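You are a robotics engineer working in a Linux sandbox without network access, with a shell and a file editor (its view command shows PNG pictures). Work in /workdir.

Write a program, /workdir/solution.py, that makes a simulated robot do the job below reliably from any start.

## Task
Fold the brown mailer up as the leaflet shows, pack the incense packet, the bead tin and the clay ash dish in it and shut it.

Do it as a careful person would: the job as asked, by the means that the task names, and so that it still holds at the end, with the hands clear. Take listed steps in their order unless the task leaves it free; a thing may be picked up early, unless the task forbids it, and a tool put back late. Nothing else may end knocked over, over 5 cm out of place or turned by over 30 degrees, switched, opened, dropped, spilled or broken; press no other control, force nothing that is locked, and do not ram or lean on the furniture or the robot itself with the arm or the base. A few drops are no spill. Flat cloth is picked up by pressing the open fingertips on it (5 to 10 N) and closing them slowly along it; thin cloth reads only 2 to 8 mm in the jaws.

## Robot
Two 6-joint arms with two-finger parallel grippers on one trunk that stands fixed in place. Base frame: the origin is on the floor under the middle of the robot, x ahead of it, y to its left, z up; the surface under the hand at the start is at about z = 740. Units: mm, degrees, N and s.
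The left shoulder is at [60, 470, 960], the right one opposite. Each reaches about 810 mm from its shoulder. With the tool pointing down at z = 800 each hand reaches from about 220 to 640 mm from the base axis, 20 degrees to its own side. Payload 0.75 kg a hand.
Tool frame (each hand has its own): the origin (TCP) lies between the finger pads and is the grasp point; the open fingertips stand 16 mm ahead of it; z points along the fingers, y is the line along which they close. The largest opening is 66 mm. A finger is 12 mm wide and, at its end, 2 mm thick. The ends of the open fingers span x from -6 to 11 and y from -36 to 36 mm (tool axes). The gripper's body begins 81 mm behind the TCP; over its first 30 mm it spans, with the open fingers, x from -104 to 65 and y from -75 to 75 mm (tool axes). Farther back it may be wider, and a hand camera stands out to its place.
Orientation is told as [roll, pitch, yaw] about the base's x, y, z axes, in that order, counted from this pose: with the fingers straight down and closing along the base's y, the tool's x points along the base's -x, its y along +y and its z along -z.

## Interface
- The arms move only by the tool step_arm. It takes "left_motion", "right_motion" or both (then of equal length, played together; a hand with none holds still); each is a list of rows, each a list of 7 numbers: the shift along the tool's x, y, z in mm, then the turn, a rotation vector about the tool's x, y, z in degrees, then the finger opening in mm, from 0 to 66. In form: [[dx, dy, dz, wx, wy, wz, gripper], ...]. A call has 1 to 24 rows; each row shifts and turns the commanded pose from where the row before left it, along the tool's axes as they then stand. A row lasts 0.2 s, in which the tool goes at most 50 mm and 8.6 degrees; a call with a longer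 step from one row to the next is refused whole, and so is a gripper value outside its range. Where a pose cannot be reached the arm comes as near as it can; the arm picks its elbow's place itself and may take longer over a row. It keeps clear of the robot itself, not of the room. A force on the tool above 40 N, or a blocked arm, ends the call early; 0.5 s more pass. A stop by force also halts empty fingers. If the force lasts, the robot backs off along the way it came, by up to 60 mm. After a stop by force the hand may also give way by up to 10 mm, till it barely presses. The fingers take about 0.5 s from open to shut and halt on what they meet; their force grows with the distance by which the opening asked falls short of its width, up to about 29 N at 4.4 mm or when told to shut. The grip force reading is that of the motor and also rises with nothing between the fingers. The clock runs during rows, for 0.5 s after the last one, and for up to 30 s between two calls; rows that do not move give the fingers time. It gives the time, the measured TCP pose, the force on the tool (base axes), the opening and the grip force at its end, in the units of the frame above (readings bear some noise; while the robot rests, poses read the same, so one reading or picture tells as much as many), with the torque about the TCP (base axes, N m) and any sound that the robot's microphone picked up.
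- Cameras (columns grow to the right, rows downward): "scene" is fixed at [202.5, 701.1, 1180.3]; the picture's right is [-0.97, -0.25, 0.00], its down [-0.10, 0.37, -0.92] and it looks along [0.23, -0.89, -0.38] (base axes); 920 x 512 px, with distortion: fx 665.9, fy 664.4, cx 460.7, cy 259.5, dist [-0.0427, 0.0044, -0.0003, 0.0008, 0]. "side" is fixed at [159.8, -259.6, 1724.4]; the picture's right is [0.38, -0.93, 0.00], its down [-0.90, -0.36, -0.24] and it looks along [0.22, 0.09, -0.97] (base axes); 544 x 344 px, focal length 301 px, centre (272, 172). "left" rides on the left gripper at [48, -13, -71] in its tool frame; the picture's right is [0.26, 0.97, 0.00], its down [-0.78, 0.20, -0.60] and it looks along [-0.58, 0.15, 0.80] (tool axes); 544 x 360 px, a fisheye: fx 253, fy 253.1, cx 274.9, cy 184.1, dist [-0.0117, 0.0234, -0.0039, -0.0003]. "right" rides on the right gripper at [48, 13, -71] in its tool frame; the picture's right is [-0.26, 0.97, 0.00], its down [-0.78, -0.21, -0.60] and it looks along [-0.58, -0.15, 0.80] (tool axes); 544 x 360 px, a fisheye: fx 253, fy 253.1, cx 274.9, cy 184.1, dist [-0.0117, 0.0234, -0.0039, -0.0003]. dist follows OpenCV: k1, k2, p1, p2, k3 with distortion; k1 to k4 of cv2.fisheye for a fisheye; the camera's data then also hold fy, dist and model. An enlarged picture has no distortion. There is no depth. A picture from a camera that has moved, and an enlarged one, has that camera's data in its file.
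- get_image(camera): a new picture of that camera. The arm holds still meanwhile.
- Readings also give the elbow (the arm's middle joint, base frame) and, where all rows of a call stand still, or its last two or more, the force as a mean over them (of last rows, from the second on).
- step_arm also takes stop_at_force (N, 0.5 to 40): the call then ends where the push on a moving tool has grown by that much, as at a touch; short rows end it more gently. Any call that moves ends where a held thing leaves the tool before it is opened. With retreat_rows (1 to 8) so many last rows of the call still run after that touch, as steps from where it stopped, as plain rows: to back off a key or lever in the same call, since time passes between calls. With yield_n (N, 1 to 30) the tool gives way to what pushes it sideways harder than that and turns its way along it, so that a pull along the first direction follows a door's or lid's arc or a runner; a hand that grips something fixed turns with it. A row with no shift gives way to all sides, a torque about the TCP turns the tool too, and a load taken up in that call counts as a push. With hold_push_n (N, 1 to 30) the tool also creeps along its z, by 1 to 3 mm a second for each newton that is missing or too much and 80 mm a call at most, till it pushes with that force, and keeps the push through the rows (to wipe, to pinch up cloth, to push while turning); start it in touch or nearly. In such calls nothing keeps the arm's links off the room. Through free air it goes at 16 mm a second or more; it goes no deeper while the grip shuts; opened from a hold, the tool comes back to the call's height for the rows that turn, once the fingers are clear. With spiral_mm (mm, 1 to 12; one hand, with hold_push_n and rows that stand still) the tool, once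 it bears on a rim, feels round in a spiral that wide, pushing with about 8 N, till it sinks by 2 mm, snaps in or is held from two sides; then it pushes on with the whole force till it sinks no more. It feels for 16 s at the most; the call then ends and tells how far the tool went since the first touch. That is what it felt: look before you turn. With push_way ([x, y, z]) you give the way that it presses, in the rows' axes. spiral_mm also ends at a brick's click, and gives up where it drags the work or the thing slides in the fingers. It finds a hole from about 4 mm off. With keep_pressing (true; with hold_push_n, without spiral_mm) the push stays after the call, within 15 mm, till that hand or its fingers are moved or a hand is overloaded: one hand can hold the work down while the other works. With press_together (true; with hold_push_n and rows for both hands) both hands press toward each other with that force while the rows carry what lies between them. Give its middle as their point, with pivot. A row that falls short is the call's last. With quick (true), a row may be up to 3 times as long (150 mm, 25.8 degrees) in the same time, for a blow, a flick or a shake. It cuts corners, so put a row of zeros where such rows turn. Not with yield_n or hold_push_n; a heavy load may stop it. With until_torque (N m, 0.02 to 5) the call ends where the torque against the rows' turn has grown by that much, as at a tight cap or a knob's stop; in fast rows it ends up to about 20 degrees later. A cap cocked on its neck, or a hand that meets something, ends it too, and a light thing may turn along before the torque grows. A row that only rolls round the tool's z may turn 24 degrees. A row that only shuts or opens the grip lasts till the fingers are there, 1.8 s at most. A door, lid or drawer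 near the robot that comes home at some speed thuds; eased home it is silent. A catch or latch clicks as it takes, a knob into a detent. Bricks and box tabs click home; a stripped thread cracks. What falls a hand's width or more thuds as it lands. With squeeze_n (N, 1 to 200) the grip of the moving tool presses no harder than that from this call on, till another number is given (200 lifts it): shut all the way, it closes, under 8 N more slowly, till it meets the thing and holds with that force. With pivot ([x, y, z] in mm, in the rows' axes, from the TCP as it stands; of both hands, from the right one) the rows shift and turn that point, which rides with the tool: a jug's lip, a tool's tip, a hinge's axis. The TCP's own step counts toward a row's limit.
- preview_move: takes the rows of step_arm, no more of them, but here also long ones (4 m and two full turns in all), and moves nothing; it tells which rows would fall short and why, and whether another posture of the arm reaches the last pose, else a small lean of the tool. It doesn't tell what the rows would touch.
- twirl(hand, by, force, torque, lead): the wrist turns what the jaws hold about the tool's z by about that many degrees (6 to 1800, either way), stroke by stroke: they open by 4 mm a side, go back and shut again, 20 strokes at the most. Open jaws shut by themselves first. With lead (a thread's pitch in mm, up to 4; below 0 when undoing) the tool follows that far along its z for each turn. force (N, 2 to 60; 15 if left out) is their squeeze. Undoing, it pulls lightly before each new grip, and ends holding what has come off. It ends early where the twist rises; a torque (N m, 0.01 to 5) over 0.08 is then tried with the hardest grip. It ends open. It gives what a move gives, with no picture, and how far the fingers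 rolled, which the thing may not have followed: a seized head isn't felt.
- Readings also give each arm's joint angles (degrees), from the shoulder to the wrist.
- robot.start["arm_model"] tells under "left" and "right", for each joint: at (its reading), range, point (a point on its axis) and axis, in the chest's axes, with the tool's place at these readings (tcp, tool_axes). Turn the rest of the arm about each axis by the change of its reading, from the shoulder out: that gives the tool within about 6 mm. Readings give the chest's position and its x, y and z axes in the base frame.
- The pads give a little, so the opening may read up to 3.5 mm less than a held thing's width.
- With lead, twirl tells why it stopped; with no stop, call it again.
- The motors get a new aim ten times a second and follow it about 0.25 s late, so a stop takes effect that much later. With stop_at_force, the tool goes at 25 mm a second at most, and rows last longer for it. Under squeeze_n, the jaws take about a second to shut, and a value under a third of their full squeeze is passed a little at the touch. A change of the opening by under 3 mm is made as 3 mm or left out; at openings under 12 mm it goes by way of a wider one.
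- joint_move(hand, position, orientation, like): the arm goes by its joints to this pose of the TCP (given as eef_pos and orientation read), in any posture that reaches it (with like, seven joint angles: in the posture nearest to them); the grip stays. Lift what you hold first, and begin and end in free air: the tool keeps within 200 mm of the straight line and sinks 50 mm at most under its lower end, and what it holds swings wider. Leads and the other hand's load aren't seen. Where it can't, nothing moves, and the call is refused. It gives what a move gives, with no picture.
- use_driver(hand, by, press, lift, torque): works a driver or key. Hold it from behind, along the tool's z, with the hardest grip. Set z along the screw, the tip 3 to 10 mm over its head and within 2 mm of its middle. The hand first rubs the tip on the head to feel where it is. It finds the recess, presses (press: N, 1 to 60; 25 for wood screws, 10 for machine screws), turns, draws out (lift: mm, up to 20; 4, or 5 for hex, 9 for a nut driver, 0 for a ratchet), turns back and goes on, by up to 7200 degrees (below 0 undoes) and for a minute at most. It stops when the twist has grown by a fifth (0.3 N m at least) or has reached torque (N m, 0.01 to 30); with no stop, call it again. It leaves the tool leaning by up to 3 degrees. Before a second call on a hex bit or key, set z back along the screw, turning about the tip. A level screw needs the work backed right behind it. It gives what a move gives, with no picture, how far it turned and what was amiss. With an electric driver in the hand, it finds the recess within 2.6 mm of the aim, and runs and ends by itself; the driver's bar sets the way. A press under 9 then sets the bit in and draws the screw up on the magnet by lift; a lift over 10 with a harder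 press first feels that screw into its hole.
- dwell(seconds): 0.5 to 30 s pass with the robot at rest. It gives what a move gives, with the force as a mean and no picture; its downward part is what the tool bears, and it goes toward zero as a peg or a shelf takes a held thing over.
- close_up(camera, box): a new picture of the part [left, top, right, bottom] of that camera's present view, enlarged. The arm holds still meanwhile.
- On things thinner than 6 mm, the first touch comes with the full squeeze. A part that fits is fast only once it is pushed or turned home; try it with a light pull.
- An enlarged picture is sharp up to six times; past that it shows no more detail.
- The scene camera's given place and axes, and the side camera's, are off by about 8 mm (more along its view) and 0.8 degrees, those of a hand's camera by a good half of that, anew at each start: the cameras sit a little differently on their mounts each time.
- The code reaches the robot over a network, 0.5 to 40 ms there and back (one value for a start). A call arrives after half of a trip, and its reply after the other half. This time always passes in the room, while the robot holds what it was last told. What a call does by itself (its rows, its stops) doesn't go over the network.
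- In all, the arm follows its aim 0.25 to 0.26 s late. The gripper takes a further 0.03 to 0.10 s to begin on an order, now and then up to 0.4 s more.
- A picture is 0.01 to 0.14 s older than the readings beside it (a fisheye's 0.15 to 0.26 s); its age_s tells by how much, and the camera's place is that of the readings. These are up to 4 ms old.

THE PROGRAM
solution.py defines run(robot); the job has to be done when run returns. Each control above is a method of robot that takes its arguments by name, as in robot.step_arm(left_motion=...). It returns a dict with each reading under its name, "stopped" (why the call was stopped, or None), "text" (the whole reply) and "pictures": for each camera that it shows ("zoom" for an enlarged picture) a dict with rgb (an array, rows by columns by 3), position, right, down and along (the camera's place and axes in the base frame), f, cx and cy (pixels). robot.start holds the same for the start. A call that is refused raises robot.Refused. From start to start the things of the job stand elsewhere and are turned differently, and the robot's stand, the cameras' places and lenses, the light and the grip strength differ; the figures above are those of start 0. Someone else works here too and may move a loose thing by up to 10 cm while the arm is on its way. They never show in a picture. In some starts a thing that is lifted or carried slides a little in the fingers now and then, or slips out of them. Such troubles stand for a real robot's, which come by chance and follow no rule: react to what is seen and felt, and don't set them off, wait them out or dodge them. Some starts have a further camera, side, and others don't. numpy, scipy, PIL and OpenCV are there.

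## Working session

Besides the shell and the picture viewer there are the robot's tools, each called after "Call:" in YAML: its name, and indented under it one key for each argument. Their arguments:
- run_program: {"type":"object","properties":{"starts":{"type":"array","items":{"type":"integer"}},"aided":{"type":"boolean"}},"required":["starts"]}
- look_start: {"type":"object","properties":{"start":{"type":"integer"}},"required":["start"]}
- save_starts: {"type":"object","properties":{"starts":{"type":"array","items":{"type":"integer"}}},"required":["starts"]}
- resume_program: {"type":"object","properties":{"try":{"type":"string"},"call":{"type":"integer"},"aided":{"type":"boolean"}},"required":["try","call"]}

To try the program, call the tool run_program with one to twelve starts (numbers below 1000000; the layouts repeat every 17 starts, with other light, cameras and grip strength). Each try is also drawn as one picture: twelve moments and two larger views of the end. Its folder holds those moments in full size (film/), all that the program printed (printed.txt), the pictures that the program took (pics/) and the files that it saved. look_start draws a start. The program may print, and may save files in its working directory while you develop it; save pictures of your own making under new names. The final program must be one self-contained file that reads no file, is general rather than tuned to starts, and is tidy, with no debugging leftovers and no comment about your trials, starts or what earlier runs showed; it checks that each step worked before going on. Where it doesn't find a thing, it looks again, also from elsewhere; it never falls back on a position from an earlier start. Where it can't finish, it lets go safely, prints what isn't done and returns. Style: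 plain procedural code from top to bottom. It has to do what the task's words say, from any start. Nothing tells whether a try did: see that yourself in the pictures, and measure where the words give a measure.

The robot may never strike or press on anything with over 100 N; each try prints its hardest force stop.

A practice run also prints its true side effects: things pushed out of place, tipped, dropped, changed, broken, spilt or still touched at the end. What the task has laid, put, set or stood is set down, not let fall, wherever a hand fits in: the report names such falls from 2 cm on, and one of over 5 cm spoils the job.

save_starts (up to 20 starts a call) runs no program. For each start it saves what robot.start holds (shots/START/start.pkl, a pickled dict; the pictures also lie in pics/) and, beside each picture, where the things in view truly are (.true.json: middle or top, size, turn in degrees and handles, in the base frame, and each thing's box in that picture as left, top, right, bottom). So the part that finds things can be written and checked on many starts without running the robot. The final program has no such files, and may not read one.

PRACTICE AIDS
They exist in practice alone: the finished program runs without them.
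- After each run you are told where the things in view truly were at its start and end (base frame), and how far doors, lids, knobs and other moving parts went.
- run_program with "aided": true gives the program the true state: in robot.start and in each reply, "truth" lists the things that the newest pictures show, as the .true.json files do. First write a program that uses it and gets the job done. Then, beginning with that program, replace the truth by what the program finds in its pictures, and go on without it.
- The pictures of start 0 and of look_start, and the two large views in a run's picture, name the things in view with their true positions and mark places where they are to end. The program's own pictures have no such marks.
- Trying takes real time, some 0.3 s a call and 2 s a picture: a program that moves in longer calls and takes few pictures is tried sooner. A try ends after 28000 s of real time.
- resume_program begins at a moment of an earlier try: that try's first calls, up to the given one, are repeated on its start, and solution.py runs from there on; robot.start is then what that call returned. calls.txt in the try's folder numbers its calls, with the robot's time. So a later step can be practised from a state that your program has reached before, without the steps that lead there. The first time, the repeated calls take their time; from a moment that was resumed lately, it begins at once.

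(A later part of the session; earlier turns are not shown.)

```bash
cd /workdir; cat route.py fit.py
```

```text
from see import *

# ---------------------------------------------------------------- ways through free air

def hand_parts(hand, grip):
    """Points all over each part of a hand, in the tool's axes from its fingertips."""
    def block(near, far):
        slices = np.linspace(near, far, int((far[0] - near[0]) / 16) + 2)
        return np.array([(x, y, -depth) for depth, x0, x1, y0, y1 in slices
                         for x in np.linspace(x0, x1, int((x1 - x0) / 20) + 2)
                         for y in np.linspace(y0, y1, int((y1 - y0) / 20) + 2)])

    jaw, side = (62, -28, 28, 0, 31), 13 * SIDE[hand]
    finger = np.r_[block((0, -6, 6, 0, 2), jaw), block(jaw, (91, *jaw[1:]))] + grip / 2 * Y
    return [finger, finger * [1, -1, 1]] + [block((near, *span), (far, *span)) for near, far, span in (
        (91, 116, (-22, 18, -75, 75)), (116, 250, (-38, 38, -38, 38)), (86, 115, (20, 63, side - 25, side + 25)),
        (106, 151, (-117, -20, -25, 25)))]


def hand_points(hand, joints, grip):
    """The hand's points in the base frame, for each of some sets of joint angles."""
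    points = np.concatenate(hand_parts(hand, grip)) + TIP
    return np.array([points @ R.T + p for p, R, _ in (forward(hand, q) for q in joints)])


def inside(points, outline):
    """Which points lie within a polygon."""
    a, b = np.array(outline, float), np.roll(outline, -1, 0)
    x, y = points[:, :1], points[:, 1:2]
    crossed = ((a[:, 1] > y) != (b[:, 1] > y)) & (x < a[:, 0] + (y - a[:, 1]) * (b - a)[:, 0] / ((b - a)[:, 1] + 1e-9))
    return crossed.sum(1) % 2 == 1


def mailer_points(job):
    """Points all over the panels of the mailer as it stands, in the base frame."""
    grid = patch(np.zeros(3), 280, 8.0).reshape(-1, 3)
    points = [grid[inside(grid, PANELS[name][3])] @ R.T + p for name, (R, p) in panel_poses(job.angles).items()]
    return np.concatenate(points) @ job.frame.T + job.origin


def route(job, hand, tip, R, grip):
    """A joint path to a pose that keeps clear of the mailer, the table and the other hand, by a detour if need be."""
    start, goal, other = job.arm[hand].aim, tip_joints(hand, tip, R), job.arm[OTHER[hand]]
    if goal is None:
        raise Failed("the %s hand does not reach" % hand)
    things = cKDTree(np.r_[mailer_points(job), hand_points(OTHER[hand], [other.aim], other.grip)[0]])

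    def room(joints):
        points = hand_points(hand, joints, max(grip, job.arm[hand].grip)).reshape(-1, 3)
        return min(things.query(points, distance_upper_bound=60)[0].min(), points[:, 2].min() - TABLE,
                   points[:, 0].min() - 140)

    wanted, tried = min(24, 0.8 * room([start]), 0.8 * room([goal])), []
    ends = [aim_pose(job, hand), (tip, R)]
    for out, up in ((0, 0), (0, 40), (50, 0), (40, 70), (100, 0), (0, 110), (90, 110), (40, 170)):
        by = [tip_joints(hand, p - out * SIDE[hand] * Y + up * Z, axes_there) for p, axes_there in ends]
        for stops in ([by[0]], [by[1]], by) if out or up else [[]]:
            if all(q is not None for q in stops):
                joints = [start, *stops, goal]
                path = [row for a, b in zip(joints, joints[1:]) for row in joint_path(hand, a, b, grip)]
                tried.append((room([row[0] for row in path]), path))
                if tried[-1][0] >= wanted:
                    return path
    return max(tried, key=lambda entry: entry[0])[1]


def travel(job, hand, tip, R, grip=None, rest=0):
    """Swing a hand through free air to a pose."""
    path = route(job, hand, tip, R, job.arm[hand].grip if grip is None else grip)
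    play(job, {hand: path + path[-1:] * rest})
    learn_lead(job, hand)


def leaning(hand, tilt, toward, spin):
    """Tool axes tilted inward (toward 0) or forward (toward 90), and spun inward about the upright."""
    s = SIDE[hand]
    return axes([sin(tilt) * sin(toward), s * sin(tilt) * cos(toward), -cos(tilt)], turn(Z, s * spin) @ Y)


def looking_at(hand, target, R, distance):
    """A fingertip place in reach from which the hand's camera looks at the target, or beside it."""
    s = SIDE[hand]
    tip = target + R @ (TIP - np.array([48, 13 * s, -71]) - distance * np.array([-0.58, -0.15 * s, 0.8]))
    tip[2] = max(tip[2], TABLE + 75)
    tip[0] = max(tip[0], 290)
    for _ in range(30):
        if not discomfort(tip_joints(hand, tip, R)):
            return tip
        tip = tip + 15 * unit([330, -300 * s, TABLE + 130] - tip)
    return None


def park(job, *hands):
    paths = {hand: route(job, hand, np.array([300, -300.0 * SIDE[hand], 980]), leaning(hand, 0, 0, 0), 66)
             for hand in hands}
    play(job, paths)
    for hand in hands:
        learn_lead(job, hand)


def view_from(job, hand, eye, target):
    """Bring a hand's camera to a place and picture a target there, above the fingers."""
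    s, sight = SIDE[hand], unit(target - eye)
    own = axes([-0.4, -0.1 * s, 0.91], [-0.26 * s, 0.97, 0])
    R = axes(sight, np.cross(Z, sight)) @ own.T
    travel(job, hand, eye + R @ (TIP - [48, 13 * s, -71]), R, 66, rest=2)
    return hand_view(job, hand)


# ---------------------------------------------------------------- calibration on the flat blank

CALIBRATION_VIEWS = [(10, 60, 20, 330), (35, 0, 40, 260), (40, -40, 90, 230), (10, 0, 100, 230), (25, 60, 60, 220),
                     (15, 180, 10, 230), (30, -20, -30, 220), (15, -70, -70, 230)]


def view_blank(job, hand, number):
    """Take one of the calibration views of the flat blank; None where it lies out of reach."""
    tilt, toward, spin, distance = CALIBRATION_VIEWS[number]
    R = leaning(hand, tilt, toward, spin)
    tip = looking_at(hand, job.origin + job.frame @ [0, 50, 0] - 30 * SIDE[hand] * Y, R, distance)
    if tip is None:
        return None
    travel(job, hand, tip, R, 66, rest=2)
    return hand_view(job, hand)


def survey(job, hand, numbers):
    """Look at the flat blank from several sides with one hand, and follow it if it has been moved."""
    count = 0
    for number in numbers:
        view = view_blank(job, hand, number)
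        if view is None:
            continue
        if not (count and note_blank(job, view, job.lie, 1.0 if count < 3 else 0.5)):
            score, lie = search_blank(view.camera, job.origin)
            if score < 0.25 or not note_blank(job, view, lie, 1.0):
                continue
            if np.linalg.norm(np.subtract(lie, job.lie)) > 35:
                job.lies.append(lie)
                count = 0
            view.lie = len(job.lies) - 1
        count += 1
        if count in (1, 3):
            calibrate(job)
    park(job, hand)
    return count
from route import *

# ---------------------------------------------------------------- the half-folded mailer in pictures

HINGES = list(PANELS)[1:]
FLAT = patch(np.zeros(3), 290, 1.0)
OWNER = sum((k + 1) * inside(FLAT.reshape(-1, 3), panel[3]) for k, panel in enumerate(PANELS.values())).reshape(581, 581)


def edge_marks():
    """Points along the edges of both faces of each panel: the panel's number, the place, the way along, a crease flag."""
    marks = []
    for number, (name, (parent, point, out, outline)) in enumerate(PANELS.items()):
        children = [k + 1 for k, panel in enumerate(PANELS.values()) if panel[0] == name]
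        for a, b in zip(np.array(outline, float), np.roll(outline, -1, 0)):
            count, (dx, dy) = int(round(np.linalg.norm(b - a) / 6)), unit(b - a)
            for share in (np.arange(count) + 0.5) / max(count, 1):
                x, y = a + (b - a) * share
                if parent and abs(np.subtract((x, y), point) @ out) < 0.1:
                    marks += [[number, x + out[0] * off, y + out[1] * off, side * CARD / 2, dx, dy, 0, 1]
                              for side, off in ((1, CARD / 2), (-1, -CARD / 4))]
                elif OWNER[round(x + 2 * dy) + 290, round(y - 2 * dx) + 290] not in children:
                    marks += [[number, x, y, side * CARD / 2, dx, dy, 0, 0] for side in (1, -1)]
    marks += [[0, s * x, t * y, CARD / 2, 0, 1, 0, 0] for s in (1, -1) for t in (1, -1) for x in (85, 88.2)
              for y in (22, 28, 34)]
    marks = np.array(marks)
    return marks[:, 0].astype(int), marks[:, 1:4], marks[:, 4:7], marks[:, 7] > 0


MARK_PANEL, MARK_PLACE, MARK_WAY, MARK_CREASE = edge_marks()


def posed(state):
    """The panels' axes and places, and the marks with their ways, for a state: the lie, then the hinges' angles."""
    origin, frame = lie_frame(state[:3])
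    poses = panel_poses(dict(zip(HINGES, state[3:]))).values()
    R, p = np.array([frame @ R for R, _ in poses]), np.array([origin + frame @ p for _, p in poses])
    return (R, p, np.einsum("nij,nj->ni", R[MARK_PANEL], MARK_PLACE) + p[MARK_PANEL],
            np.einsum("nij,nj->ni", R[MARK_PANEL], MARK_WAY))


def hidden(points, eye, R, p):
    """Which points lie behind a panel, as seen from an eye."""
    near, far = (points - p[:, None]) @ R, (eye - p[:, None]) @ R
    panel, mark = np.nonzero(near[..., 2] * far[..., 2] < 0)
    near, far = near[panel, mark], far[panel, 0]
    hit = near[:, :2] + (far - near)[:, :2] * (near[:, 2] / (near[:, 2] - far[:, 2]))[:, None]
    cell = np.clip(np.rint(hit).astype(int) + 290, 0, 580)
    return np.bincount(mark[OWNER[cell[:, 0], cell[:, 1]] == panel + 1], minlength=len(points)) > 0


def unobstructed(camera, hands):
    """Where a picture shows neither a hand nor a forearm, given each hand's joints and opening."""
    free = np.ones(camera["rgb"].shape[:2], np.uint8)
    if camera.get("model") == "fisheye":
        rows, columns = np.indices(free.shape)
        free[np.hypot(columns - camera["cx"], rows - camera["cy"]) > 268] = 0
    for hand, (q, grip) in hands.items():
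        p, R, (_, elbow, wrist, *_) = forward(hand, q)
        parts = [(part + TIP) @ R.T + p for part in hand_parts(hand, grip)]
        parts.append((np.linspace(elbow, wrist, 8)[:, None] + 40 * np.r_[np.eye(3), -np.eye(3)]).reshape(-1, 3))
        for part in parts:
            part = part[(part - camera["position"]) @ camera["along"] > 15]
            if len(part) > 2:
                cv2.fillConvexPoly(free, cv2.convexHull(np.clip(project(camera, part), -3000, 3000).astype(np.int32)), 0)
    return cv2.erode(free, np.ones((13, 13), np.uint8), borderValue=0).astype(np.float32)


def edge_maps(camera):
    """How strong an edge runs through each pixel, for eight ways of its normal, stacked one under the other."""
    red, green, blue = np.log(camera["rgb"].astype(np.float32) + 8).transpose(2, 0, 1)
    channels = ((green, 1.1, 0.022), (2.5 * green - blue - 1.5 * red, 1.7, 0.011))
    v, u = np.mgrid[-9:10, -9:10]
    maps = []
    for angle in np.arange(8) * 22.5:
        across, along, square = u * cos(angle) + v * sin(angle), v * cos(angle) - u * sin(angle), 0
        for image, width, scale in channels:
            kernel = across * np.exp(-0.5 * ((across / width) ** 2 + (along / 3.5) ** 2))
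            square = square + cv2.filter2D(image, -1, kernel / np.sum(kernel * across) / scale) ** 2
        maps.append(np.sqrt(square))
    return np.array(maps)


def new_sight(camera, hands):
    """A picture made ready for matching."""
    maps = edge_maps(camera)
    strong = np.clip((maps - 0.6 * np.roll(maps, 4, 0)) / [0.6 + cv2.GaussianBlur(m, (0, 0), 7) for m in maps], 0, 1.5)
    wide = [cv2.GaussianBlur(cv2.dilate(m, np.ones((5, 5), np.uint8)), (0, 0), 1.5) for m in strong]
    return SimpleNamespace(camera=camera, free=unobstructed(camera, hands), change=np.zeros(6), strong=np.vstack(strong),
                           wide=np.vstack(wide))


def marks_in(sight, state, pose):
    """The marks that a picture can show: their numbers, pixels, normals, and the top row of their edge maps."""
    (R, p, points, ways), camera = pose, nudged(sight.camera, sight.change)
    at = project(camera, points)
    index = np.flatnonzero((sample(sight.free, at) > 0.99) & (~MARK_CREASE | (np.r_[0, state[3:]][MARK_PANEL] > 35)))
    index = index[~hidden(points[index], camera["position"], R, p)]
    along = project(camera, points[index] + ways[index]) - at[index]
    length = np.linalg.norm(along, axis=1)
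    across = np.c_[-along[:, 1], along[:, 0]] / length[:, None]
    layer = np.rint(np.degrees(np.arctan2(across[:, 1], across[:, 0])) / 22.5) % 8
    return index, at[index], across, np.c_[0 * layer, layer * len(sight.free)], np.minimum(length, 1)


def agreement(sights, state):
    """For each mark that a picture can show, by how much more than by chance an edge runs through it."""
    pose, values = posed(state), []
    for sight in sights:
        _, at, _, layer, weight = marks_in(sight, state, pose)
        values.append(weight * (sample(sight.wide, at + layer) - 1))
    return np.concatenate(values)


def search_lie(sights, state, reach):
    """The state with the lie that fits the pictures best, within some reach of its own."""
    steps = 4.0 * np.arange(-(reach // 4), reach // 4 + 1)
    shifts, yaws = patch(np.zeros(3), steps[-1], 4.0).reshape(-1, 3), steps[np.abs(steps) <= reach / 3 + 4] / 2
    pose, score = posed(state), -0.005 * (np.linalg.norm(shifts, axis=1) + 2 * np.abs(yaws)[:, None])
    for sight in sights:
        index, _, _, layer, weight = (values[::3] for values in marks_in(sight, state, pose))
        middle, camera = np.array([*state[:2], 0]), nudged(sight.camera, sight.change)
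        for row, yaw in zip(score, yaws):
            at = project(camera, (pose[2][index] - middle) @ turn(Z, yaw).T + middle + shifts[:, None])
            row += (sample(sight.free, at) * (sample(sight.wide, at + layer) - 1)) @ weight
    row, column = np.unravel_index(score.argmax(), score.shape)
    return state + np.r_[shifts[column, :2], yaws[row], np.zeros(len(HINGES))]


def search_hinge(sights, state, name):
    """The state with the angle of one hinge that fits the pictures best."""
    k, most = 3 + HINGES.index(name), 40 if name.endswith(("inner", "top")) else 125
    tried = [np.where(np.arange(len(state)) == k, angle, state) for angle in np.r_[state[k], np.arange(-21, most, 3.0)]]
    return max(tried, key=lambda other: agreement(sights, other).sum() - 0.03 * abs(other[k] - state[k]))


def refine(sights, state, doubt, reaches):
    """Move a state, and the cameras a little, till the marks lie on edges."""
    count, first, offsets = len(state), state, np.arange(-8, 8.1, 0.5)
    prior = np.diag(1 / np.r_[doubt, [1, 1, 1, 0.35, 0.35, 0.35] * len(sights)] ** 2)
    for reach in reaches:
        pose, rows = posed(state), []
        motion = np.stack([posed(state + 0.01 * e)[2] - pose[2] for e in np.eye(count)], -1) * 100
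        for k, sight in enumerate(sights):
            index, at, across, layer, weight = marks_in(sight, state, pose)
            camera, points = nudged(sight.camera, sight.change), pose[2][index]
            grid = (at + layer)[:, None] + offsets[:, None] * across[:, None]
            distance, strength = nearest_peaks(sample(sight.strong, grid) * (np.abs(offsets) <= reach + 1), offsets, reach)
            gain = np.stack([np.sum((project(camera, points + 0.1 * e) - at) * across, 1) * 10 for e in np.eye(3)], 1)
            slope = np.zeros((len(index), len(prior)))
            slope[:, :count] = np.einsum("ni,nij->nj", gain, motion[index])
            slope[:, count + 6 * k:][:, :6] = np.c_[-gain, np.radians(np.cross(gain, points - camera["position"]))]
            rows.append((slope, distance, 0.15 * weight * strength))
        so_far = np.concatenate([state - first] + [sight.change for sight in sights])
        step = robust_step(*map(np.concatenate, zip(*rows)), max(1.5, reach / 2), prior, so_far)[0]
        state = state + step[:count]
        for sight, change in zip(sights, step[count:].reshape(-1, 6)):
            sight.change = sight.change + change
    return state


def match_mailer(sights, state, firm, unsure, reach):
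    """The share of the marks that lie on edges in some pictures at best, and the mailer's state then."""
    doubt = np.r_[5, 5, 2, [0.3 if name in firm else 5 for name in HINGES]]
    for sight in sights:
        sight.change = np.zeros(6)
    state = search_lie(sights, state, reach)
    for reaches in ((6, 5, 4), (4, 3, 2.5, 2)):
        for name in unsure:
            state = search_hinge(sights, state, name)
        state = refine(sights, search_lie(sights, state, 12), doubt, reaches)
    values = agreement(sights, state)
    return np.sum(values > 0) / max(len(values), 150), state


LOOKOUTS = [((90, -130, 280), (0, 10, 40)), ((210, -55, 240), (0, 0, 40)), ((170, -90, 340), (0, 10, 40))]


def look(job, hand, *unsure):
    """Measure with a free hand's camera how the mailer lies and is folded; gives the first of the pictures."""
    sights, mirror = [], np.array([SIDE[hand], 1, 1])
    state = np.r_[job.lie, [job.angles.get(name, 0) for name in HINGES]]
    for eye, target in LOOKOUTS:
        view = view_from(job, hand, job.origin + job.frame @ (mirror * eye), job.origin + job.frame @ (mirror * target))
        sights.append(new_sight(view.camera, {h: (true_joints(job, h), job.reply[h + "_opening"]) for h in SIDE}))
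        if len(sights) == 1:
            continue
        share, found = match_mailer(sights, state, job.firm, unsure, 24)
        for hinges, wanted in ((unsure, 0.75), ([name for name in HINGES if name not in job.firm], 0.6)):
            if share < wanted:
                share, found = max((share + 0.03, found), match_mailer(sights, state, job.firm, hinges, 120),
                                   key=lambda match: match[0])
        job.probe(("look", hand, unsure, found, share, sights))
        if share > 0.62:
            set_lie(job, found[:3])
            job.angles.update((name, angle) for name, angle in zip(HINGES, found[3:]) if name not in job.firm)
            return sights[0].camera
    raise Failed("could not make out the mailer")
```

```bash
cd /workdir; sed -n 1,330p work.py
```

```text
from fit import *

# ---------------------------------------------------------------- working in the mailer's frame

def placed_station(job, p, R, grip, push=NO_PUSH):
    return job.origin + job.frame @ np.asarray(p, float), job.frame @ R, grip, job.frame @ np.asarray(push, float)


def box_path(job, hand, stations, step=25.0):
    return line_path(job, hand, [placed_station(job, *station) for station in stations], step)


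def move(job, hand, stations, step=25.0, rest=0, **options):
    """Take the fingertips through stations of (tip, axes, opening[, push]) in the mailer's frame."""
    path = box_path(job, hand, stations, step)
    play(job, {hand: path + path[-1:] * rest}, **options)


def approach(job, hand, p, R, grip, away):
    """Swing a hand to a place some way off a pose, then bring it there straight and exactly."""
    travel(job, hand, *placed_station(job, np.add(p, away), R, grip)[:3])
    arrive(job, hand, box_path(job, hand, [(p, R, grip)]))


def box_pose(job, hand):
    """The aim of a hand's fingertips, in the mailer's frame."""
    p, R = aim_pose(job, hand)
    return job.frame.T @ (p - job.origin), job.frame.T @ R


def leave(job, hand, *shifts):
    """Take a hand straight away by some shifts in the mailer's frame."""
    p, R = box_pose(job, hand)
    move(job, hand, [(q, R, job.arm[hand].grip) for q in p + np.cumsum(shifts, 0)])


def tool(along, closing, camera=-Y):
    """Tool axes, of the two that point and close alike, with the hand's camera more to the given side."""
    R = axes(along, closing)
    return R if R[:, 0] @ camera > 0 else axes(along, -np.asarray(closing))


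def inward(hand, tilt, swing=0.0):
    """The way the fingers point when the hand leans out to its own side, swung about the upright toward the lid."""
    return -np.array([SIDE[hand] * sin(tilt) * cos(swing), sin(tilt) * sin(swing), cos(tilt)])


def hold_down(job, hand, x, y, R, force=20, grip=0):
    """Press the fingertips on flat card, so that the mailer stays where it is."""
    p = np.array([SIDE[hand] * x, y, CARD + np.abs(R[2]) @ [5, 2, 0]])
    approach(job, hand, p + 5 * Z, R, grip, 60 * Z - 30 * R[:, 2])
    move(job, hand, [(p, R, grip), (p, R, grip, -force * Z)], step=6)


def level(job, hand):
    """Roll a hand that presses with two fingertips till both bear alike; on one alone the mailer would pivot."""
    arm = job.arm[hand]
    for _ in range(7):
        torque, (p, R) = job.frame[:, 0] @ job.reply[hand + "_wrist_torque"], box_pose(job, hand)
        job.probe(("level", round(torque, 2)))
        if abs(torque) < 0.2:
            return
        move(job, hand, [(p, turn(X, 0.9 * torque) @ R, arm.grip, job.frame.T @ arm.push)])


def let_go(job, hand):
    """Take a hand off the mailer, if it holds it."""
    take, (p, R), grip = job.holds.pop(hand, None), box_pose(job, hand), job.arm[hand].grip
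    if take in (hold_side, hold_lid):
        move(job, hand, [(p, R, 0)] + [(p, R, 30)] * 3 + [(p - max(60, 95 - p[2]) * R[:, 2], R, 30)], squeeze_n=200)
    elif take:
        move(job, hand, [(p, R, grip), (p + 8 * Z, R, grip)], step=6)
        leave(job, hand, 40 * Z - 50 * R[:, 2])


def hold(job, hand, take, alone=True):
    """Have a hand hold the mailer in a given way; only then does the other let go."""
    if job.holds.get(hand) is not take:
        let_go(job, hand)
        take(job, hand)
        job.holds[hand] = take
    if alone:
        let_go(job, OTHER[hand])


def back_off(job):
    """After trouble, open the fingers a little and take both hands away the way they point."""
    for hand in sorted(SIDE, key=lambda hand: hand in job.holds):
        for depth in (70, 40, 20):
            try:
                p, R = box_pose(job, hand)
                if hand in job.holds:
                    let_go(job, hand)
                elif p[2] < 200:
                    grip = min(66, max(24, job.reply[hand + "_opening"] + 8))
                    move(job, hand, [(p, R, grip)] * 3 + [(p - depth * R[:, 2] + depth / 4 * Z, R, grip)], squeeze_n=200)
                break
            except Failed:
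                continue
    park(job, *SIDE)


def slide(job, lie):
    """Slide the mailer to a new lie with the hands that hold it, and let go."""
    count = int(max(np.linalg.norm((lie - job.lie)[:2]) / 10, abs(lie[2] - job.lie[2]) / 4)) + 2
    paths = {}
    for hand in job.holds:
        p, R = box_pose(job, hand)
        push = (-3 if job.holds[hand] is hold_side else -8) * Z
        poses = [(origin + frame @ p, frame @ R) for origin, frame in map(lie_frame, np.linspace(job.lie, lie, count))]
        stations = [(b, axes_there, job.arm[hand].grip, push + (2.5 * unit(b - a + 1e-6) if k else 0))
                    for k, ((a, _), (b, axes_there)) in enumerate(zip(poses[:1] + poses, poses))]
        paths[hand] = line_path(job, hand, stations, 40)
    play(job, paths)
    set_lie(job, lie)
    for hand in SIDE:
        let_go(job, hand)


def drag(job, lie):
    """Slide the flat blank to a new lie with a hand pressed on each outer wall."""
    for hand, s in SIDE.items():
        ways = [(origin + frame @ [125 * s, 0, CARD + 1], frame @ job.frame.T)
                for origin, frame in map(lie_frame, np.linspace(job.lie, lie, 8))]
        R = min((turn(Z, share * (job.lie[2] - lie[2])) @ leaning(hand, tilt, 35, 0)
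                 for tilt in (8, 16, 24, 32, 0) for share in (0.5, 0, 1)),
                key=lambda R: sum(discomfort(tip_joints(hand, tip + up * Z, swung @ R)) for tip, swung in ways
                                  for up in (0, 70)))
        hold_down(job, hand, 125, 0, job.frame.T @ R, force=8)
        job.holds[hand] = hold_down
    slide(job, lie)


def pry(job, hand, pivot, out, length, angle):
    """Tip up a flap that lies flat: one fingertip presses at its crease while the other grips its far edge."""
    grip, pivot, press = min(66.0, length + 5), np.array([*pivot, CARD]), -26 * Z
    flat = -np.degrees((CARD - 0.5) / grip)

    def pose(angle, width):
        across = out * cos(angle) + Z * sin(angle)
        return pivot + across * width / 2, tool(out * sin(angle) - Z * cos(angle), across, -Y - 0.1 * SIDE[hand] * X)

    p, R = pose(flat, grip)
    approach(job, hand, p + 6 * Z, R, grip, 50 * Z)
    job.probe('hover')
    move(job, hand, [(p, R, grip), (p, R, grip, press)], step=5)
    job.probe('press')
    move(job, hand, [(*pose(flat, length), length - 15, press)], rest=5, squeeze_n=10)
    width = job.reply[hand + "_opening"]
    job.probe('shut')
    caught = abs(width - length) < 9 and job.reply[hand + "_grip_force"] > 4
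    if not caught:
        angle = flat
    move(job, hand, [(*pose(a, width), length - 15, press) for a in np.linspace(flat, angle, 7)[1:]], step=10)
    job.probe('up')
    width = job.reply[hand + "_opening"]
    caught = caught and width > length - 10
    grip = min(66.0, width + 5)
    p, R = pose(angle, grip)
    move(job, hand, [(*pose(angle, width), grip, press), (p, R, grip, press / 3), (p + 3 * Z, R, grip)], step=10,
         rest=1, squeeze_n=200)
    leave(job, hand, 15 * Z - 20 * R[:, 2])
    return caught


def between(keys, value):
    """The row of a table that belongs to a value of its first column, read between the rows."""
    keys = np.array(keys, float)
    return [np.interp(value, keys[:, 0], column) for column in keys.T[1:]]


def finger_at(point, R, facing, grip=66):
    """The pose in which the tip of one open finger is at a point, with its inner face turned a given way."""
    return point + grip / 2 * R[:, 1] * np.sign(R[:, 1] @ facing), R, grip


def swing(job, hand, pose, first, last, step=12):
    move(job, hand, [pose(a) for a in np.linspace(first, last, int(abs(last - first) / 6) + 2)], step=step)


def behind_back_wall(angle):
    """The left hand's pose with one open finger behind the back wall, as that stands at an angle."""
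    tilt, swung, roll = between([(18, 65, 0, 12), (50, 71, 5, 45), (70, 71, 16, 66), (90, 69, 27, 84),
                                 (110, 64, 40, 104), (144, 55, 55, 123)], angle)
    facing = turn(X, roll) @ Z
    touch = np.array([-74, 54, CARD / 2]) + turn(X, angle) @ [0, 50, -CARD / 2]
    return finger_at(touch, tool(inward("left", tilt, swung), facing, -Y - Z), facing)


def behind_front_wall(angle, lift=0.0, x=-40):
    """The left hand's pose with one open finger carrying the front wall, the base tipped up by lift."""
    lean = angle + lift
    way = np.array([0, -cos(lean), sin(lean)])
    crease = np.array([x, 54 - 108 * cos(lift), CARD / 2 + 108 * sin(lift)]) + CARD / 2 * np.cross(X, way)
    if lean < 90:
        touch = crease + 63 * way - np.interp(lean, [15, 50, 90], [12, 25, 15 + lift / 4]) * Z
    else:
        touch = crease + (48 - lift / 4) * way
    return finger_at(touch, tool(inward("left", lift / 4), Y, X), Y)


def on_back_ear(angle, grip=0):
    """The left hand's pose with the flat back ear between its fingers, as the back wall stands at an angle."""
    up = turn(X, angle) @ Y
    return np.array([-106, 54, CARD / 2]) + 32 * up, tool(X * sin(45) - up * cos(45), np.cross(X, up), -X), grip


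def crease(job, hand, pose, push, seconds=8):
    """Keep a flap pressed over for a while, so that its crease takes the bend."""
    move(job, hand, [(*pose, push)], step=10)
    job.robot.dwell(seconds=seconds)


def hold_outer_wall(job, hand, lift=0):
    """Press an outer wall on the table with two fingertips, first rocking it down if it is tipped up."""
    R, s = tool(inward(hand, 40), Y, SIDE[hand] * X), SIDE[hand]

    def pose(angle):
        return np.array([142 * s, 87 - 95 * cos(angle), CARD + 3 + 95 * sin(angle)]), R, 66

    travel(job, hand, *placed_station(job, *pose(max(lift + 15, 35)))[:3])
    swing(job, hand, pose, max(lift + 15, 35), 3)
    move(job, hand, [pose(0), (*pose(0), -26 * Z)], step=6)
    level(job, hand)


def hold_back_wall(job, hand):
    """Press the back wall on the table while it still lies flat."""
    hold_down(job, hand, 72, 100, axes(inward(hand, 35, 15), turn(Z, 200) @ X))


def tip_base(job):
    """By the front wall tip up the base and rock it down again, so that the back wall comes off the table."""
    def pose(lift):
        return behind_front_wall(np.interp(lift, [0, 12, 70], [18, 32, 40]), lift)

    p, R, grip = pose(0)
    approach(job, "left", p - 8 * Y, R, grip, 50 * Z)
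    swing(job, "left", pose, 0, 77)
    job.robot.dwell(seconds=4)
    swing(job, "left", pose, 77, 36)
    leave(job, "left", [-30, -10, 60])
    let_go(job, "right")
    hold_outer_wall(job, "right", lift=40)
    job.holds["right"] = hold_outer_wall


def raise_front_wall(job, angle):
    p, R, grip = behind_front_wall(angle)
    approach(job, "left", p - 8 * Y, R, grip, 50 * Z)
    swing(job, "left", behind_front_wall, angle, 138)
    crease(job, "left", behind_front_wall(145), 25 * np.array([0, sin(20), -cos(20)]))
    job.probe("front")
    swing(job, "left", behind_front_wall, 134, 70)
    leave(job, "left", [-20, 0, 70])


def lift_back_wall(job):
    p, R, grip = on_back_ear(50, 50)
    approach(job, "left", p, R, grip, -60 * R[:, 2])
    move(job, "left", [(p, R, 0)], rest=4, squeeze_n=200)
    swing(job, "left", on_back_ear, 50, 104)
    job.robot.dwell(seconds=4)
    swing(job, "left", on_back_ear, 104, 60)
    p, R, grip = on_back_ear(60, 30)
    move(job, "left", [(p, R, grip), (p, R, grip), (p - 50 * R[:, 2], R, grip)])


def raise_back_wall(job, angle):
    p, R, grip = behind_back_wall(angle - 18)
    approach(job, "left", p - 75 * X, R, grip, 20 * Z)
    move(job, "left", [(p, R, grip)], step=12)
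    swing(job, "left", behind_back_wall, angle - 18, 138)
    crease(job, "left", behind_back_wall(145), 20 * np.array([0, -sin(15), -cos(15)]))
    job.probe("back")
    swing(job, "left", behind_back_wall, 134, 66)
    leave(job, "left", [-90, 10, 20])


def behind_ear(hand, wall, wall_angle, angle):
    """A pose with one fingertip low on an ear's outer face; a push higher up would bend the wall instead."""
    name, s, end = "%s %s ear" % (hand, wall), SIDE[hand], 1 if wall == "back" else -1
    R, p = panel_poses({wall: wall_angle, name: max(angle, -10)})[name]
    short = max(-10 - angle, 0) * 0.7
    tilt, swung, grip = between({"back": [(10, 50, 22, 40), (60, 50, 10, 22), (90, 50, -2, 20), (125, 50, -12, 0)],
                                 "front": [(10, 48, -14, 40), (60, 48, -8, 22), (90, 48, -5, 20), (125, 48, 0, 0)]}[wall],
                                angle)
    along = inward(hand, tilt, swung)
    hand_axes = tool(along, np.cross(along, Z), -Z)
    off = CARD / 2 + abs(R[:, 2] @ hand_axes[:, 0]) * 5.5
    return finger_at(p + R @ [130 * s, 68 * end, -off] + short * end * Y, hand_axes, -end * Y, grip + short)


def fold_ear(job, hand, wall, wall_angle, reach=148):
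    """Sweep an ear inward, well past its place."""
    s = SIDE[hand]

    def pose(angle):
        return behind_ear(hand, wall, wall_angle, angle)

    p, R, grip = pose(-46)
    approach(job, hand, p, R, grip, 50 * s * X + 20 * Z)
    swing(job, hand, pose, -46, 40)
    job.probe(wall)
    swing(job, hand, pose, 40, reach)
    crease(job, hand, pose(reach), -1.0 * s * X)
    job.probe(wall)
    swing(job, hand, pose, reach, 125)
    leave(job, hand, 25 * s * X + 3 * Z, 55 * s * X + 25 * Z)


def hold_floor(job, hand):
    """Press the mailer's floor down with one open finger, the hand astride the side wall on its own side."""
    R = tool(inward(hand, -3), X, Y)
    p, _, grip = finger_at(np.array([SIDE[hand] * 58, -18, CARD]), R, SIDE[hand] * X)
    approach(job, hand, p + 5 * Z, R, grip, 80 * Z)
    move(job, hand, [(p, R, grip), (p, R, grip, -18 * Z)], step=6)


def on_inner_wall(hand, outer, top, inner, reach):
    """A point on the outer face of an inner wall, some way from its crease."""
    R, p = panel_poses({hand + " outer": outer, hand + " top": top, hand + " inner": inner})[hand + " inner"]
    return p + R @ [SIDE[hand] * (163.2 + reach), -14, -CARD / 2]


def raise_side(job, hand):
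    """Slip a finger under the tipped-up inner wall, and by it raise the outer wall and bend its top over."""
    s, R = SIDE[hand], tool(inward(hand, 55), X, -Y)
    start = np.array([240 * s, -14, 4.5])
    approach(job, hand, *finger_at(start, R, Z), 50 * Z)
```

```bash
cd /workdir; sed -n 330,545p work.py; cat pack.py
```

```text
    approach(job, hand, *finger_at(start, R, Z), 50 * Z)
    folds = [(outer, 3) for outer in range(5, 95, 8)] + [(91, top) for top in range(12, 60, 10)]
    stations = [finger_at(on_inner_wall(hand, outer, top, 14, 40), R, Z) for outer, top in folds]
    move(job, hand, [finger_at(start - 30 * s * X, R, Z)] + stations[:6], step=14)
    job.probe("half")
    move(job, hand, stations[6:], step=14)
    job.probe("raised")
    job.robot.dwell(seconds=3)
    move(job, hand, stations[:5:-1])
    leave(job, hand, 50 * s * X + 30 * Z)


def astride(hand, x, z, out, tilt=0, push=0):
    """A pose with one fingertip in the box at x and z and the other outside the side wall, clear of the lid."""
    s, R = SIDE[hand], turn(X, 10) @ tool(inward(hand, tilt), X, Y)
    return (*finger_at(np.array([s * x, -8, z]), R, s * X, (out - x) / cos(tilt)), -push * Z)


ROLL = [(100, 96, 150, 12), (78, 91, 128, 12), (66, 80, 112, 12), (61, 68, 104, 12), (60, 59, 96, 12, 1),
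        (59, 50, 94, 10, 2), (57, 39, 93.5, 8, 2), (56, 26, 94, 4, 2), (56, 12, 94, 0, 2), (56, 4, 94, 0, 4)]


def roll_side(job, hand):
    """Sweep the inner wall over the ears with one finger, down to the floor, while the other comes down outside."""
    approach(job, hand, *astride(hand, 195, 92, 245, 12)[:3], 40 * Z)
    move(job, hand, [astride(hand, *station) for station in ROLL[:2]], step=14)
    move(job, hand, [astride(hand, *station) for station in ROLL[2:]], step=6)
    job.probe("down")


def clamp_side(job, hand):
    """Pinch a rolled side shut at its foot, which grips the ears in it, and press the mailer on the table."""
    move(job, hand, [astride(hand, 84, 4, 94.5, 0, 4)], step=2, squeeze_n=200)
    p, R = astride(hand, 85, 4, 95)[:2]
    move(job, hand, [(p, R, 0, -4 * Z)], rest=3)
    move(job, hand, [(p, R, 0, -20 * Z)], squeeze_n=9)
    job.probe("clamped")


def seat_side(job, hand, clicks):
    """From the clamp, take the side higher up and wipe it down till its tabs have clicked into their slots."""
    p, R = astride(hand, 85, 4, 95)[:2]
    for squeeze in (9, 14, 22):
        move(job, hand, [(p, R, 0), (p, R, 14), (p, R, 14), (p + 13 * Z, R, 14)], step=6)
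        move(job, hand, [(p + 13 * Z, R, 0)], rest=5, squeeze_n=squeeze)
        move(job, hand, [(p + 11 * Z, R, 0, -10 * Z), (p, R, 0, -20 * Z)], step=3, rest=1)
        if job.clicks > clicks:
            return
    raise Failed("the tabs of the %s side did not click home" % hand)


def hold_side(job, hand):
    """Pinch a finished side from above, higher than what lies in the box, and press it on the table."""
    p, R = astride(hand, 84, 34, 96)[:2]
    approach(job, hand, p, R, 30, -55 * R[:, 2])
    move(job, hand, [(p, R, 0)], rest=4, squeeze_n=16)
    if not 5 < job.reply[hand + "_opening"] < 14:
        raise Failed("the %s hand did not catch the side" % hand)
    move(job, hand, [(p, R, 0, -12 * Z)])


def on_ear(wall, angle, grip=0):
    """The left hand's pose with a folded ear between its fingers, as the ear's wall stands at an angle."""
    name, end = "left %s ear" % wall, 1 if wall == "back" else -1
    R, p = panel_poses({wall: angle, name: 90})[name]
    return p + R @ [-130, 69 * end, 0], turn(X, (22 if wall == "back" else 8) + end * (angle - 90)) @ tool(-Z, X, Y), grip


def square_wall(job, wall):
    """Take a wall by its left ear and turn it upright, against the grip on its right ear."""
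    approach(job, "left", *on_ear(wall, 79, 36), -75 * on_ear(wall, 79)[1][:, 2])
    move(job, "left", [on_ear(wall, 79)], rest=5, squeeze_n=12)
    job.probe("pinched")
    move(job, "left", [(*on_ear(wall, angle), -push * Z) for angle, push in ((80, 4), (86, 5), (92, 6), (94, 10))], step=5)
    job.probe(wall)
    p, R, grip = on_ear(wall, 91, 24)
    move(job, "left", [(p, R, 0), (p, R, grip), (p, R, grip), (p - 75 * R[:, 2], R, grip)], squeeze_n=200)


# ---------------------------------------------------------------- the lid

def lid_pose(name, **angles):
    """The turn and shift of a panel of the lid, with the mailer folded up."""
    return panel_poses({"back": 89, **{key.replace("_", " "): angle for key, angle in angles.items()}})[name]


def from_side(hand, tilt, swung=0):
    """Tool axes for a hand that reaches in from its own side, closing level."""
    along = inward(hand, tilt, swung)
    return tool(along, np.cross(along, Z), -Z)


def over_flap(hand):
    """A pose with the standing tuck flap between the fingers, taken from above."""
    R, p = lid_pose("flap")
    return p + R @ [8 * SIDE[hand], 250, 0], tool(inward(hand, 25), Y, SIDE[hand] * X), 0


def on_flap(hand, angle, grip=0):
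    """A pose with a corner of the tuck flap between the fingers."""
    s, (R, p) = SIDE[hand], lid_pose("flap", flap=angle)
    return p + R @ [58 * s, 254, 0], R @ tool([-s * cos(8), -sin(8), 0], Z, Y), grip


def round_wing(hand, angle):
    """A pose with the front finger's tip on the outer face of a wing, and the other finger behind the lid."""
    s, (R, p) = SIDE[hand], lid_pose(hand + " wing", **{hand + "_wing": angle})
    swung, grip, push = between([(0, 30, 0, 0), (30, 26, 0, 0.8), (60, 12, 44, 1.4), (90, 0, 52, 2), (105, 0, 49, 2),
                                 (120, 0, 39, 2), (140, 0, 29, 1.6), (160, 0, 17, 1)], angle)
    return (*finger_at(p + R @ [122 * s, 174, -CARD / 2], from_side(hand, 70, swung), Y, grip),
            push * (R[:, 2] if angle < 100 else -s * X))


def round_corner(lid, flap, reach, push=0):
    """The left hand's pose with one fingertip on the tuck flap and the other, as far as it reaches, on the lid."""
    (R1, p1), (R2, p2) = lid_pose("lid", lid=lid), lid_pose("flap", lid=lid, flap=flap)
    R = turn(X, np.interp(lid, [10, 60], [0, 20])) @ tool(inward("left", 16), Y, X)
    touch, across = p2 + R2 @ [18, 222 + reach, -CARD / 2], R[:, 1] * np.sign(R[1, 1])
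    grip = min(66, ((touch - p1) @ R1[:, 2] + CARD / 2 + 2) / -(across @ R1[:, 2]))
    return *finger_at(touch, R, Y, grip), push * R2[:, 2]


CLOSING = [(0, 55, 38), (6, 76, 38), (14, 98, 38), (24, 114, 36), (38, 120, 33), (52, 120, 31), (62, 117, 29), (71, 112, 27)]


def on_side_top(hand):
    return np.array([88.5 * SIDE[hand], -6, 71.5]), from_side(hand, 67), 62


def hold_side_top(job, hand):
    """Press the mailer on the table with both fingers laid on the top of a side wall, clear of the lid's way."""
    p, R, grip = on_side_top(hand)
    approach(job, hand, p + 6 * Z, R, grip, 20 * Z - 40 * R[:, 2])
    move(job, hand, [(p, R, grip), (p, R, grip, -15 * Z)], step=6)
    level(job, hand)


def insist(job, hand, times=2):
    """Lead the commands by what the hand falls short of its aim, against something that yields."""
    arm = job.arm[hand]
    for _ in range(times):
        if np.linalg.norm(aim_pose(job, hand)[0] - tip_pose(job, hand)[0]) > 2.5:
            arm.drift = arm.drift + 0.8 * np.clip(arm.aim - true_joints(job, hand), -1.5, 1.5)
            play(job, {hand: [held_row(job, hand)]})


def pinch(job, hand, pose, depth):
    """Slide the open fingers over card and shut them on it."""
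    p, R, _ = pose
    approach(job, hand, p, R, 44, -depth * R[:, 2])
    move(job, hand, [(p, R, 0)], rest=4, squeeze_n=200)
    if not 1 < job.reply[hand + "_opening"] < 5:
        raise Failed("the %s hand did not catch the card" % hand)


def unpinch(job, hand, depth, grip=44):
    p, R = box_pose(job, hand)
    move(job, hand, [(p, R, grip)] * 3 + [(p - depth * R[:, 2], R, grip)])


def hold_lid(job, hand):
    """Take the tuck flap from above and press the mailer on the table through its lid."""
    pinch(job, hand, over_flap(hand), 60)
    move(job, hand, [(*over_flap(hand), -16 * Z)])


def fold_wing(job, hand):
    """Sweep a wing round and squeeze it toward the lid, well past its place."""
    def pose(angle):
        return round_wing(hand, angle)

    approach(job, hand, *pose(-22)[:3], 50 * SIDE[hand] * X + 20 * Y + 20 * Z)
    for a, b in ((-22, 30), (30, 60), (60, 90), (90, 120), (120, 156)):
        swing(job, hand, pose, a, b)
        job.probe(b)
    job.robot.dwell(seconds=8)
    job.probe("squeezed")
    swing(job, hand, pose, 156, 90)
    leave(job, hand, 60 * SIDE[hand] * X + 20 * Z)
    job.probe("left")


def fold_flap(job, hand):
    """Take the tuck flap by a corner and bend it over."""
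    def pose(angle):
        return (*on_flap(hand, angle), angle / 75 * Y)

    pinch(job, hand, on_flap(hand, 0), 70)
    swing(job, hand, pose, 0, 100)
    job.robot.dwell(seconds=4)
    job.probe("flap")
    swing(job, hand, pose, 100, 56)
    unpinch(job, hand, 70, 30)


def tuck_flap(job):
    """Bring the lid down by its front corner, with the tuck flap bent in behind the front wall."""
    approach(job, "left", *round_corner(0, 35, 38)[:3], 30 * Z)
    for station in CLOSING:
        move(job, "left", [round_corner(*station)], step=7)
        insist(job, "left")
        job.probe(station)


def on_lid(lid, along, push=0):
    """The left hand's pose with its rear fingertip on the lid and the other in front of the mailer."""
    R1, p1 = lid_pose("lid", lid=lid)
    R = turn(X, np.interp(lid, [65, 90], [20, 8])) @ tool(inward("left", 16), Y, X)
    return *finger_at(p1 + R1 @ [18, along, -CARD / 2 - 2], R, -Y), push * R1[:, 2]


def close_lid(job):
    """Press the lid home, and keep it down till its crease has taken the bend."""
    for station in ((71, 184, 1), (78, 188, 2), (84, 192, 3), (90, 195, 4), (90, 195, 10)):
        move(job, "left", [on_lid(*station)], step=7, rest=1)
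    job.robot.dwell(seconds=10)
from work import *

# ---------------------------------------------------------------- finding and carrying the things

TABLE_VIEWS = [((255, 230, 340), (410, 310)), ((400, 130, 340), (440, 330)), ((400, 300, 300), (570, 300)),
               ((330, 300, 330), (330, 470)), ((420, 190, 330), (600, 120)), ((400, 220, 340), (330, 60))]
GRIP_HEIGHT = 11.5


def table_view(job, hand, eye, target):
    """A picture of a part of the table on a hand's own side."""
    mirror = np.array([1, -SIDE[hand], 1])
    return view_from(job, hand, mirror * eye + TABLE * Z, mirror * [*target, TABLE]).camera


def find_things(job, names, hands=tuple(SIDE)):
    """Look over the table from one place after another till the named things have been seen."""
    best = {}
    for eye, target in TABLE_VIEWS:
        for hand in hands:
            job.table_views.append(table_view(job, hand, eye, target))
            for thing in (spot_thing(job.table_views[-1], name, MAP) for name in names):
                if thing.score > (best[thing.name].score if thing.name in best else 0.62):
                    best[thing.name] = thing
        if len(best) == len(names):
            job.things.update(best)
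            job.probe(("things", best))
            return
    raise Failed("could not find the " + " and the ".join(set(names) - set(best)))


def in_mailer_frame(job, points):
    return (points - job.origin) @ job.frame


def hand_for(job, thing):
    return "left" if thing.place[1] > 20 else "right"


def gripping(place, R, grip):
    """The pose in which the pads lie on either side of a low thing that stands at a place."""
    return place + GRIP_HEIGHT * Z + 7 * R[:, 2], R, grip


def packing_axes(lean, tilt=0.0):
    """Tool axes in the mailer's frame: closing from side to side, leaning away from the standing lid."""
    return turn(Y, tilt) @ turn(X, lean) @ tool(-Z, X, Y)


def grip_axes(job, hand, thing, lean):
    """Of the ways to grip a thing across its width, one that suits the arm and keeps the hand off what is around."""
    mailer = cKDTree(mailer_points(job))

    def strain(R):
        joints = [tip_joints(hand, gripping(thing.place + up * Z, R, 0)[0], R) for up in (0, 85)]
        if any(q is None for q in joints):
            return 1e6
        points = hand_points(hand, joints, 66).reshape(-1, 3)
        low = points[points[:, 2] < TABLE + 145]
        return (sum(map(discomfort, joints)) ** 2 / 6 + abs(joints[0][5] + 60) / 12
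                + (-SIDE[hand] * (low[:, 1] - thing.place[1])).max() / 2 + max(low[:, 0].max() - 630, 0)
                + 3 * max(175 - points[:, 0].min(), 0)
                + 10 * max(28 - mailer.query(low[low[:, 2] > TABLE + 25])[0].min(), 0))

    yaws = thing.yaw + np.array([90, 270]) if thing.name == "incense packet" else np.arange(0, 360, 15)
    return min((turn(Z, yaw) @ packing_axes(lean) for yaw in yaws), key=strain)


def pick(job, name, lean):
    """Pick a thing up from the table, after a last look at it from just above; gives the hand that holds it."""
    for _ in range(8):
        thing = job.things[name]
        hand = hand_for(job, thing)
        R = grip_axes(job, hand, thing, lean)
        p = gripping(thing.place, R, 66)[0]
        if np.linalg.norm(aim_pose(job, hand)[0] - p) > 70:
            travel(job, hand, p + 95 * Z, R, 66)
        travel(job, hand, p + 42 * Z, R, 66, rest=2)
        seen = spot_thing(hand_view(job, hand).camera, name, patch(thing.place, 170, CELL))
        job.probe(("seen", seen))
        if seen.score < 0.5:
            travel(job, hand, p + 95 * Z, R)
            find_things(job, [name], (hand, OTHER[hand]))
            continue
        job.things[name], twist = seen, (seen.yaw - thing.yaw + 90) % 180 - 90
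        if np.linalg.norm(seen.place - thing.place) > 12 or abs(twist) > 10:
            continue
        R = turn(Z, twist) @ R
        p, grip = gripping(seen.place, R, 66)[0], seen.width + 14
        arrive(job, hand, line_path(job, hand, [(p + 26 * Z, R, grip), (p + 2 * Z, R, grip)], 12))
        if tip_pose(job, hand)[0][2] < p[2] + 7:
            play(job, {hand: line_path(job, hand, [(p, R, grip)] + [(p, R, 0)] * 6)}, squeeze_n=18)
            job.probe("shut")
            if abs(job.reply[hand + "_opening"] + 1.5 - seen.width) < 4:
                job.carrying = True
                return hand
        play(job, {hand: line_path(job, hand, [(p, R, 66)] * 3 + [(p + 42 * Z, R, 66)])}, squeeze_n=200)
    raise Failed("could not get hold of the " + name)


def set_down(job, hand, p, R, grip):
    """Lower the carried thing the last bit, till it stands, and open the fingers; gives how high it came to stand."""
    play(job, {hand: line_path(job, hand, [(p, R, 0), (p, R, 0, -4 * Z)], 5)})
    height = tip_pose(job, hand)[0][2] - p[2]
    job.probe(("set", height, job.reply[hand + "_opening"]))
    if height > THING_HEIGHT + 6:
        raise Failed("what the %s hand carries does not come down" % hand)
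    job.carrying = False
    play(job, {hand: line_path(job, hand, [(p, R, grip, -2 * Z), (p, R, grip), (p, R, grip)])}, squeeze_n=200)
    return height


def put_down(job, hand, name, place, R):
    """Carry a thing to a place on the table and set it down there."""
    p = gripping(place, R, 0)[0]
    travel(job, hand, p + 40 * Z, R, 0)
    arrive(job, hand, line_path(job, hand, [(p + 4 * Z, R, 0)], 14))
    set_down(job, hand, p, R, SIZES[name][1] + 14)
    play(job, {hand: line_path(job, hand, [(p + 95 * Z, R, job.arm[hand].grip)])})
    job.things[name].place = place


def handle(job, name, lean, deliver):
    """Pick a thing up and deliver it; where that fails, put it back. Gives whether all went well."""
    hand = pick(job, name, lean)
    p, R = aim_pose(job, hand)
    try:
        try:
            play(job, {hand: line_path(job, hand, [(p + 40 * Z, R, 0)], 14)})
            deliver(hand)
            return True
        except Failed as trouble:
            if isinstance(trouble, Slipped) or not job.carrying:
                raise
            print("Putting the %s back: %s" % (name, trouble))
            p, R_now = aim_pose(job, hand)
            play(job, {hand: line_path(job, hand, [(p - max(TABLE + 100 - p[2], 0) * R_now[:, 2], R_now, 0)])})
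            put_down(job, hand, name, job.things[name].place, R)
    except Slipped:
        print("The %s has slipped out of the fingers." % name)
        job.carrying = False
        back_off(job)
    return False


# ---------------------------------------------------------------- room to work

WORK_LIE = np.array([368.0, 36, -90])


def work_area(lie):
    """Points of the table that the blank covers at a lie, or over which the hands work low down."""
    grid = patch(np.zeros(3), 350, 10.0).reshape(-1, 3)
    x, y = np.abs(grid[:, 0]), grid[:, 1]
    origin, frame = lie_frame(lie)
    return origin + grid[(x <= 240) & (np.abs(y) <= 110) | (np.abs(y + 10) <= 30) | (x <= 140) & (y > 0) & (y < 290)] @ frame.T


def swept_area(job, lie):
    """Points of the table over which the flat blank slides on its way to a lie."""
    points = in_mailer_frame(job, mailer_points(job))
    return np.concatenate([origin + points @ frame.T for origin, frame in map(lie_frame, np.linspace(job.lie, lie, 24))])


def radius(name):
    return np.hypot(*SIZES[name]) / 2 if name == "incense packet" else 25


def free_place(job, thing, lie, needed):
    """The nearest place beside the lid's lie where the table is bare and out of the way."""
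    origin, frame = lie_frame(lie)
    side, reach = SIDE[hand_for(job, thing)], radius(thing.name) + 12
    places = [origin + frame @ [side * x, y, 0] for x in range(180, 301, 10) for y in range(70, 211, 10)]
    others = [other for other in job.things.values() if other is not thing]
    bare = [(camera, colours(camera)["brown"]) for camera in job.table_views]
    for place in sorted(places, key=lambda place: np.linalg.norm(place - thing.place)):
        around = patch(place, reach, 6.0).reshape(-1, 3)
        around = around[(np.linalg.norm(around - place, axis=1) < reach)
                        & (np.linalg.norm(around - thing.place, axis=1) > radius(thing.name) + 15)]
        if needed.query(place)[0] > reach + 3 \
                and all(np.linalg.norm(place - other.place) > reach + radius(other.name) + 12 for other in others) \
                and np.max([from_above(camera, brown, around) for camera, brown in bare], 0).min(initial=1) > 0.3:
            return place
    raise Failed("there is no room to put the %s aside" % thing.name)


def make_room(job, needed):
    """Put aside the things that lie on some needed points of the table."""
    for name in SIZES:
        for _ in range(5):
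            if cKDTree(needed).query(job.things[name].place)[0] > radius(name) + 6:
                break
            place = free_place(job, job.things[name], WORK_LIE, cKDTree(np.r_[needed, work_area(WORK_LIE)]))
            if not handle(job, name, 0, lambda hand: put_down(job, hand, name, place, aim_pose(job, hand)[1])):
                find_things(job, [name])
        else:
            raise Failed("could not put the %s aside" % name)


# ---------------------------------------------------------------- packing

def put_in(job, hand, name, x, y, lean):
    """Set the carried thing on the mailer's floor; at an end, where the hand does not fit, shove it the last part."""
    R, grip, s = packing_axes(lean), SIZES[name][1] + 7, np.sign(x)
    p, back = gripping(np.array([np.clip(x, -12, 12), y, CARD]), R, 0)[0], R[:, 2] / R[2, 2]
    here, R_here = aim_pose(job, hand)
    play(job, {hand: line_path(job, hand, [(here + 50 * Z, R_here, 0)])})
    travel(job, hand, *placed_station(job, p + 85 * back + 12 * Z, R, 0)[:3])
    job.probe("over")
    arrive(job, hand, box_path(job, hand, [(p + 70 * back, R, 0), (p + 5 * back, R, 0)], 16))
    if set_down(job, hand, *placed_station(job, p, R, grip)[:3]) < 9 and abs(x) > 12:
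        near, way = p - s * grip / 2 * X + 2 * Z, (x - p[0] + 3.5 * s) * X
        stations = [finger_at(near + share * way, packing_axes(lean, -s * tilt), s * X, min(grip, most))
                    for share, tilt, most in ((0.15, 6, 66), (0.5, 14, 66), (0.8, 21, 52), (1, 25, 46), (0.88, 25, 46))]
        move(job, hand, stations[:-1], step=8)
        insist(job, hand)
        job.probe("shoved")
        move(job, hand, stations[-1:])
    p, R = box_pose(job, hand)
    leave(job, hand, -95 * R[:, 2])


PACKING = [("incense packet", -50, -1, 13), ("bead tin", 50, 22, 27), ("clay ash dish", 8, -15, 5)]
```

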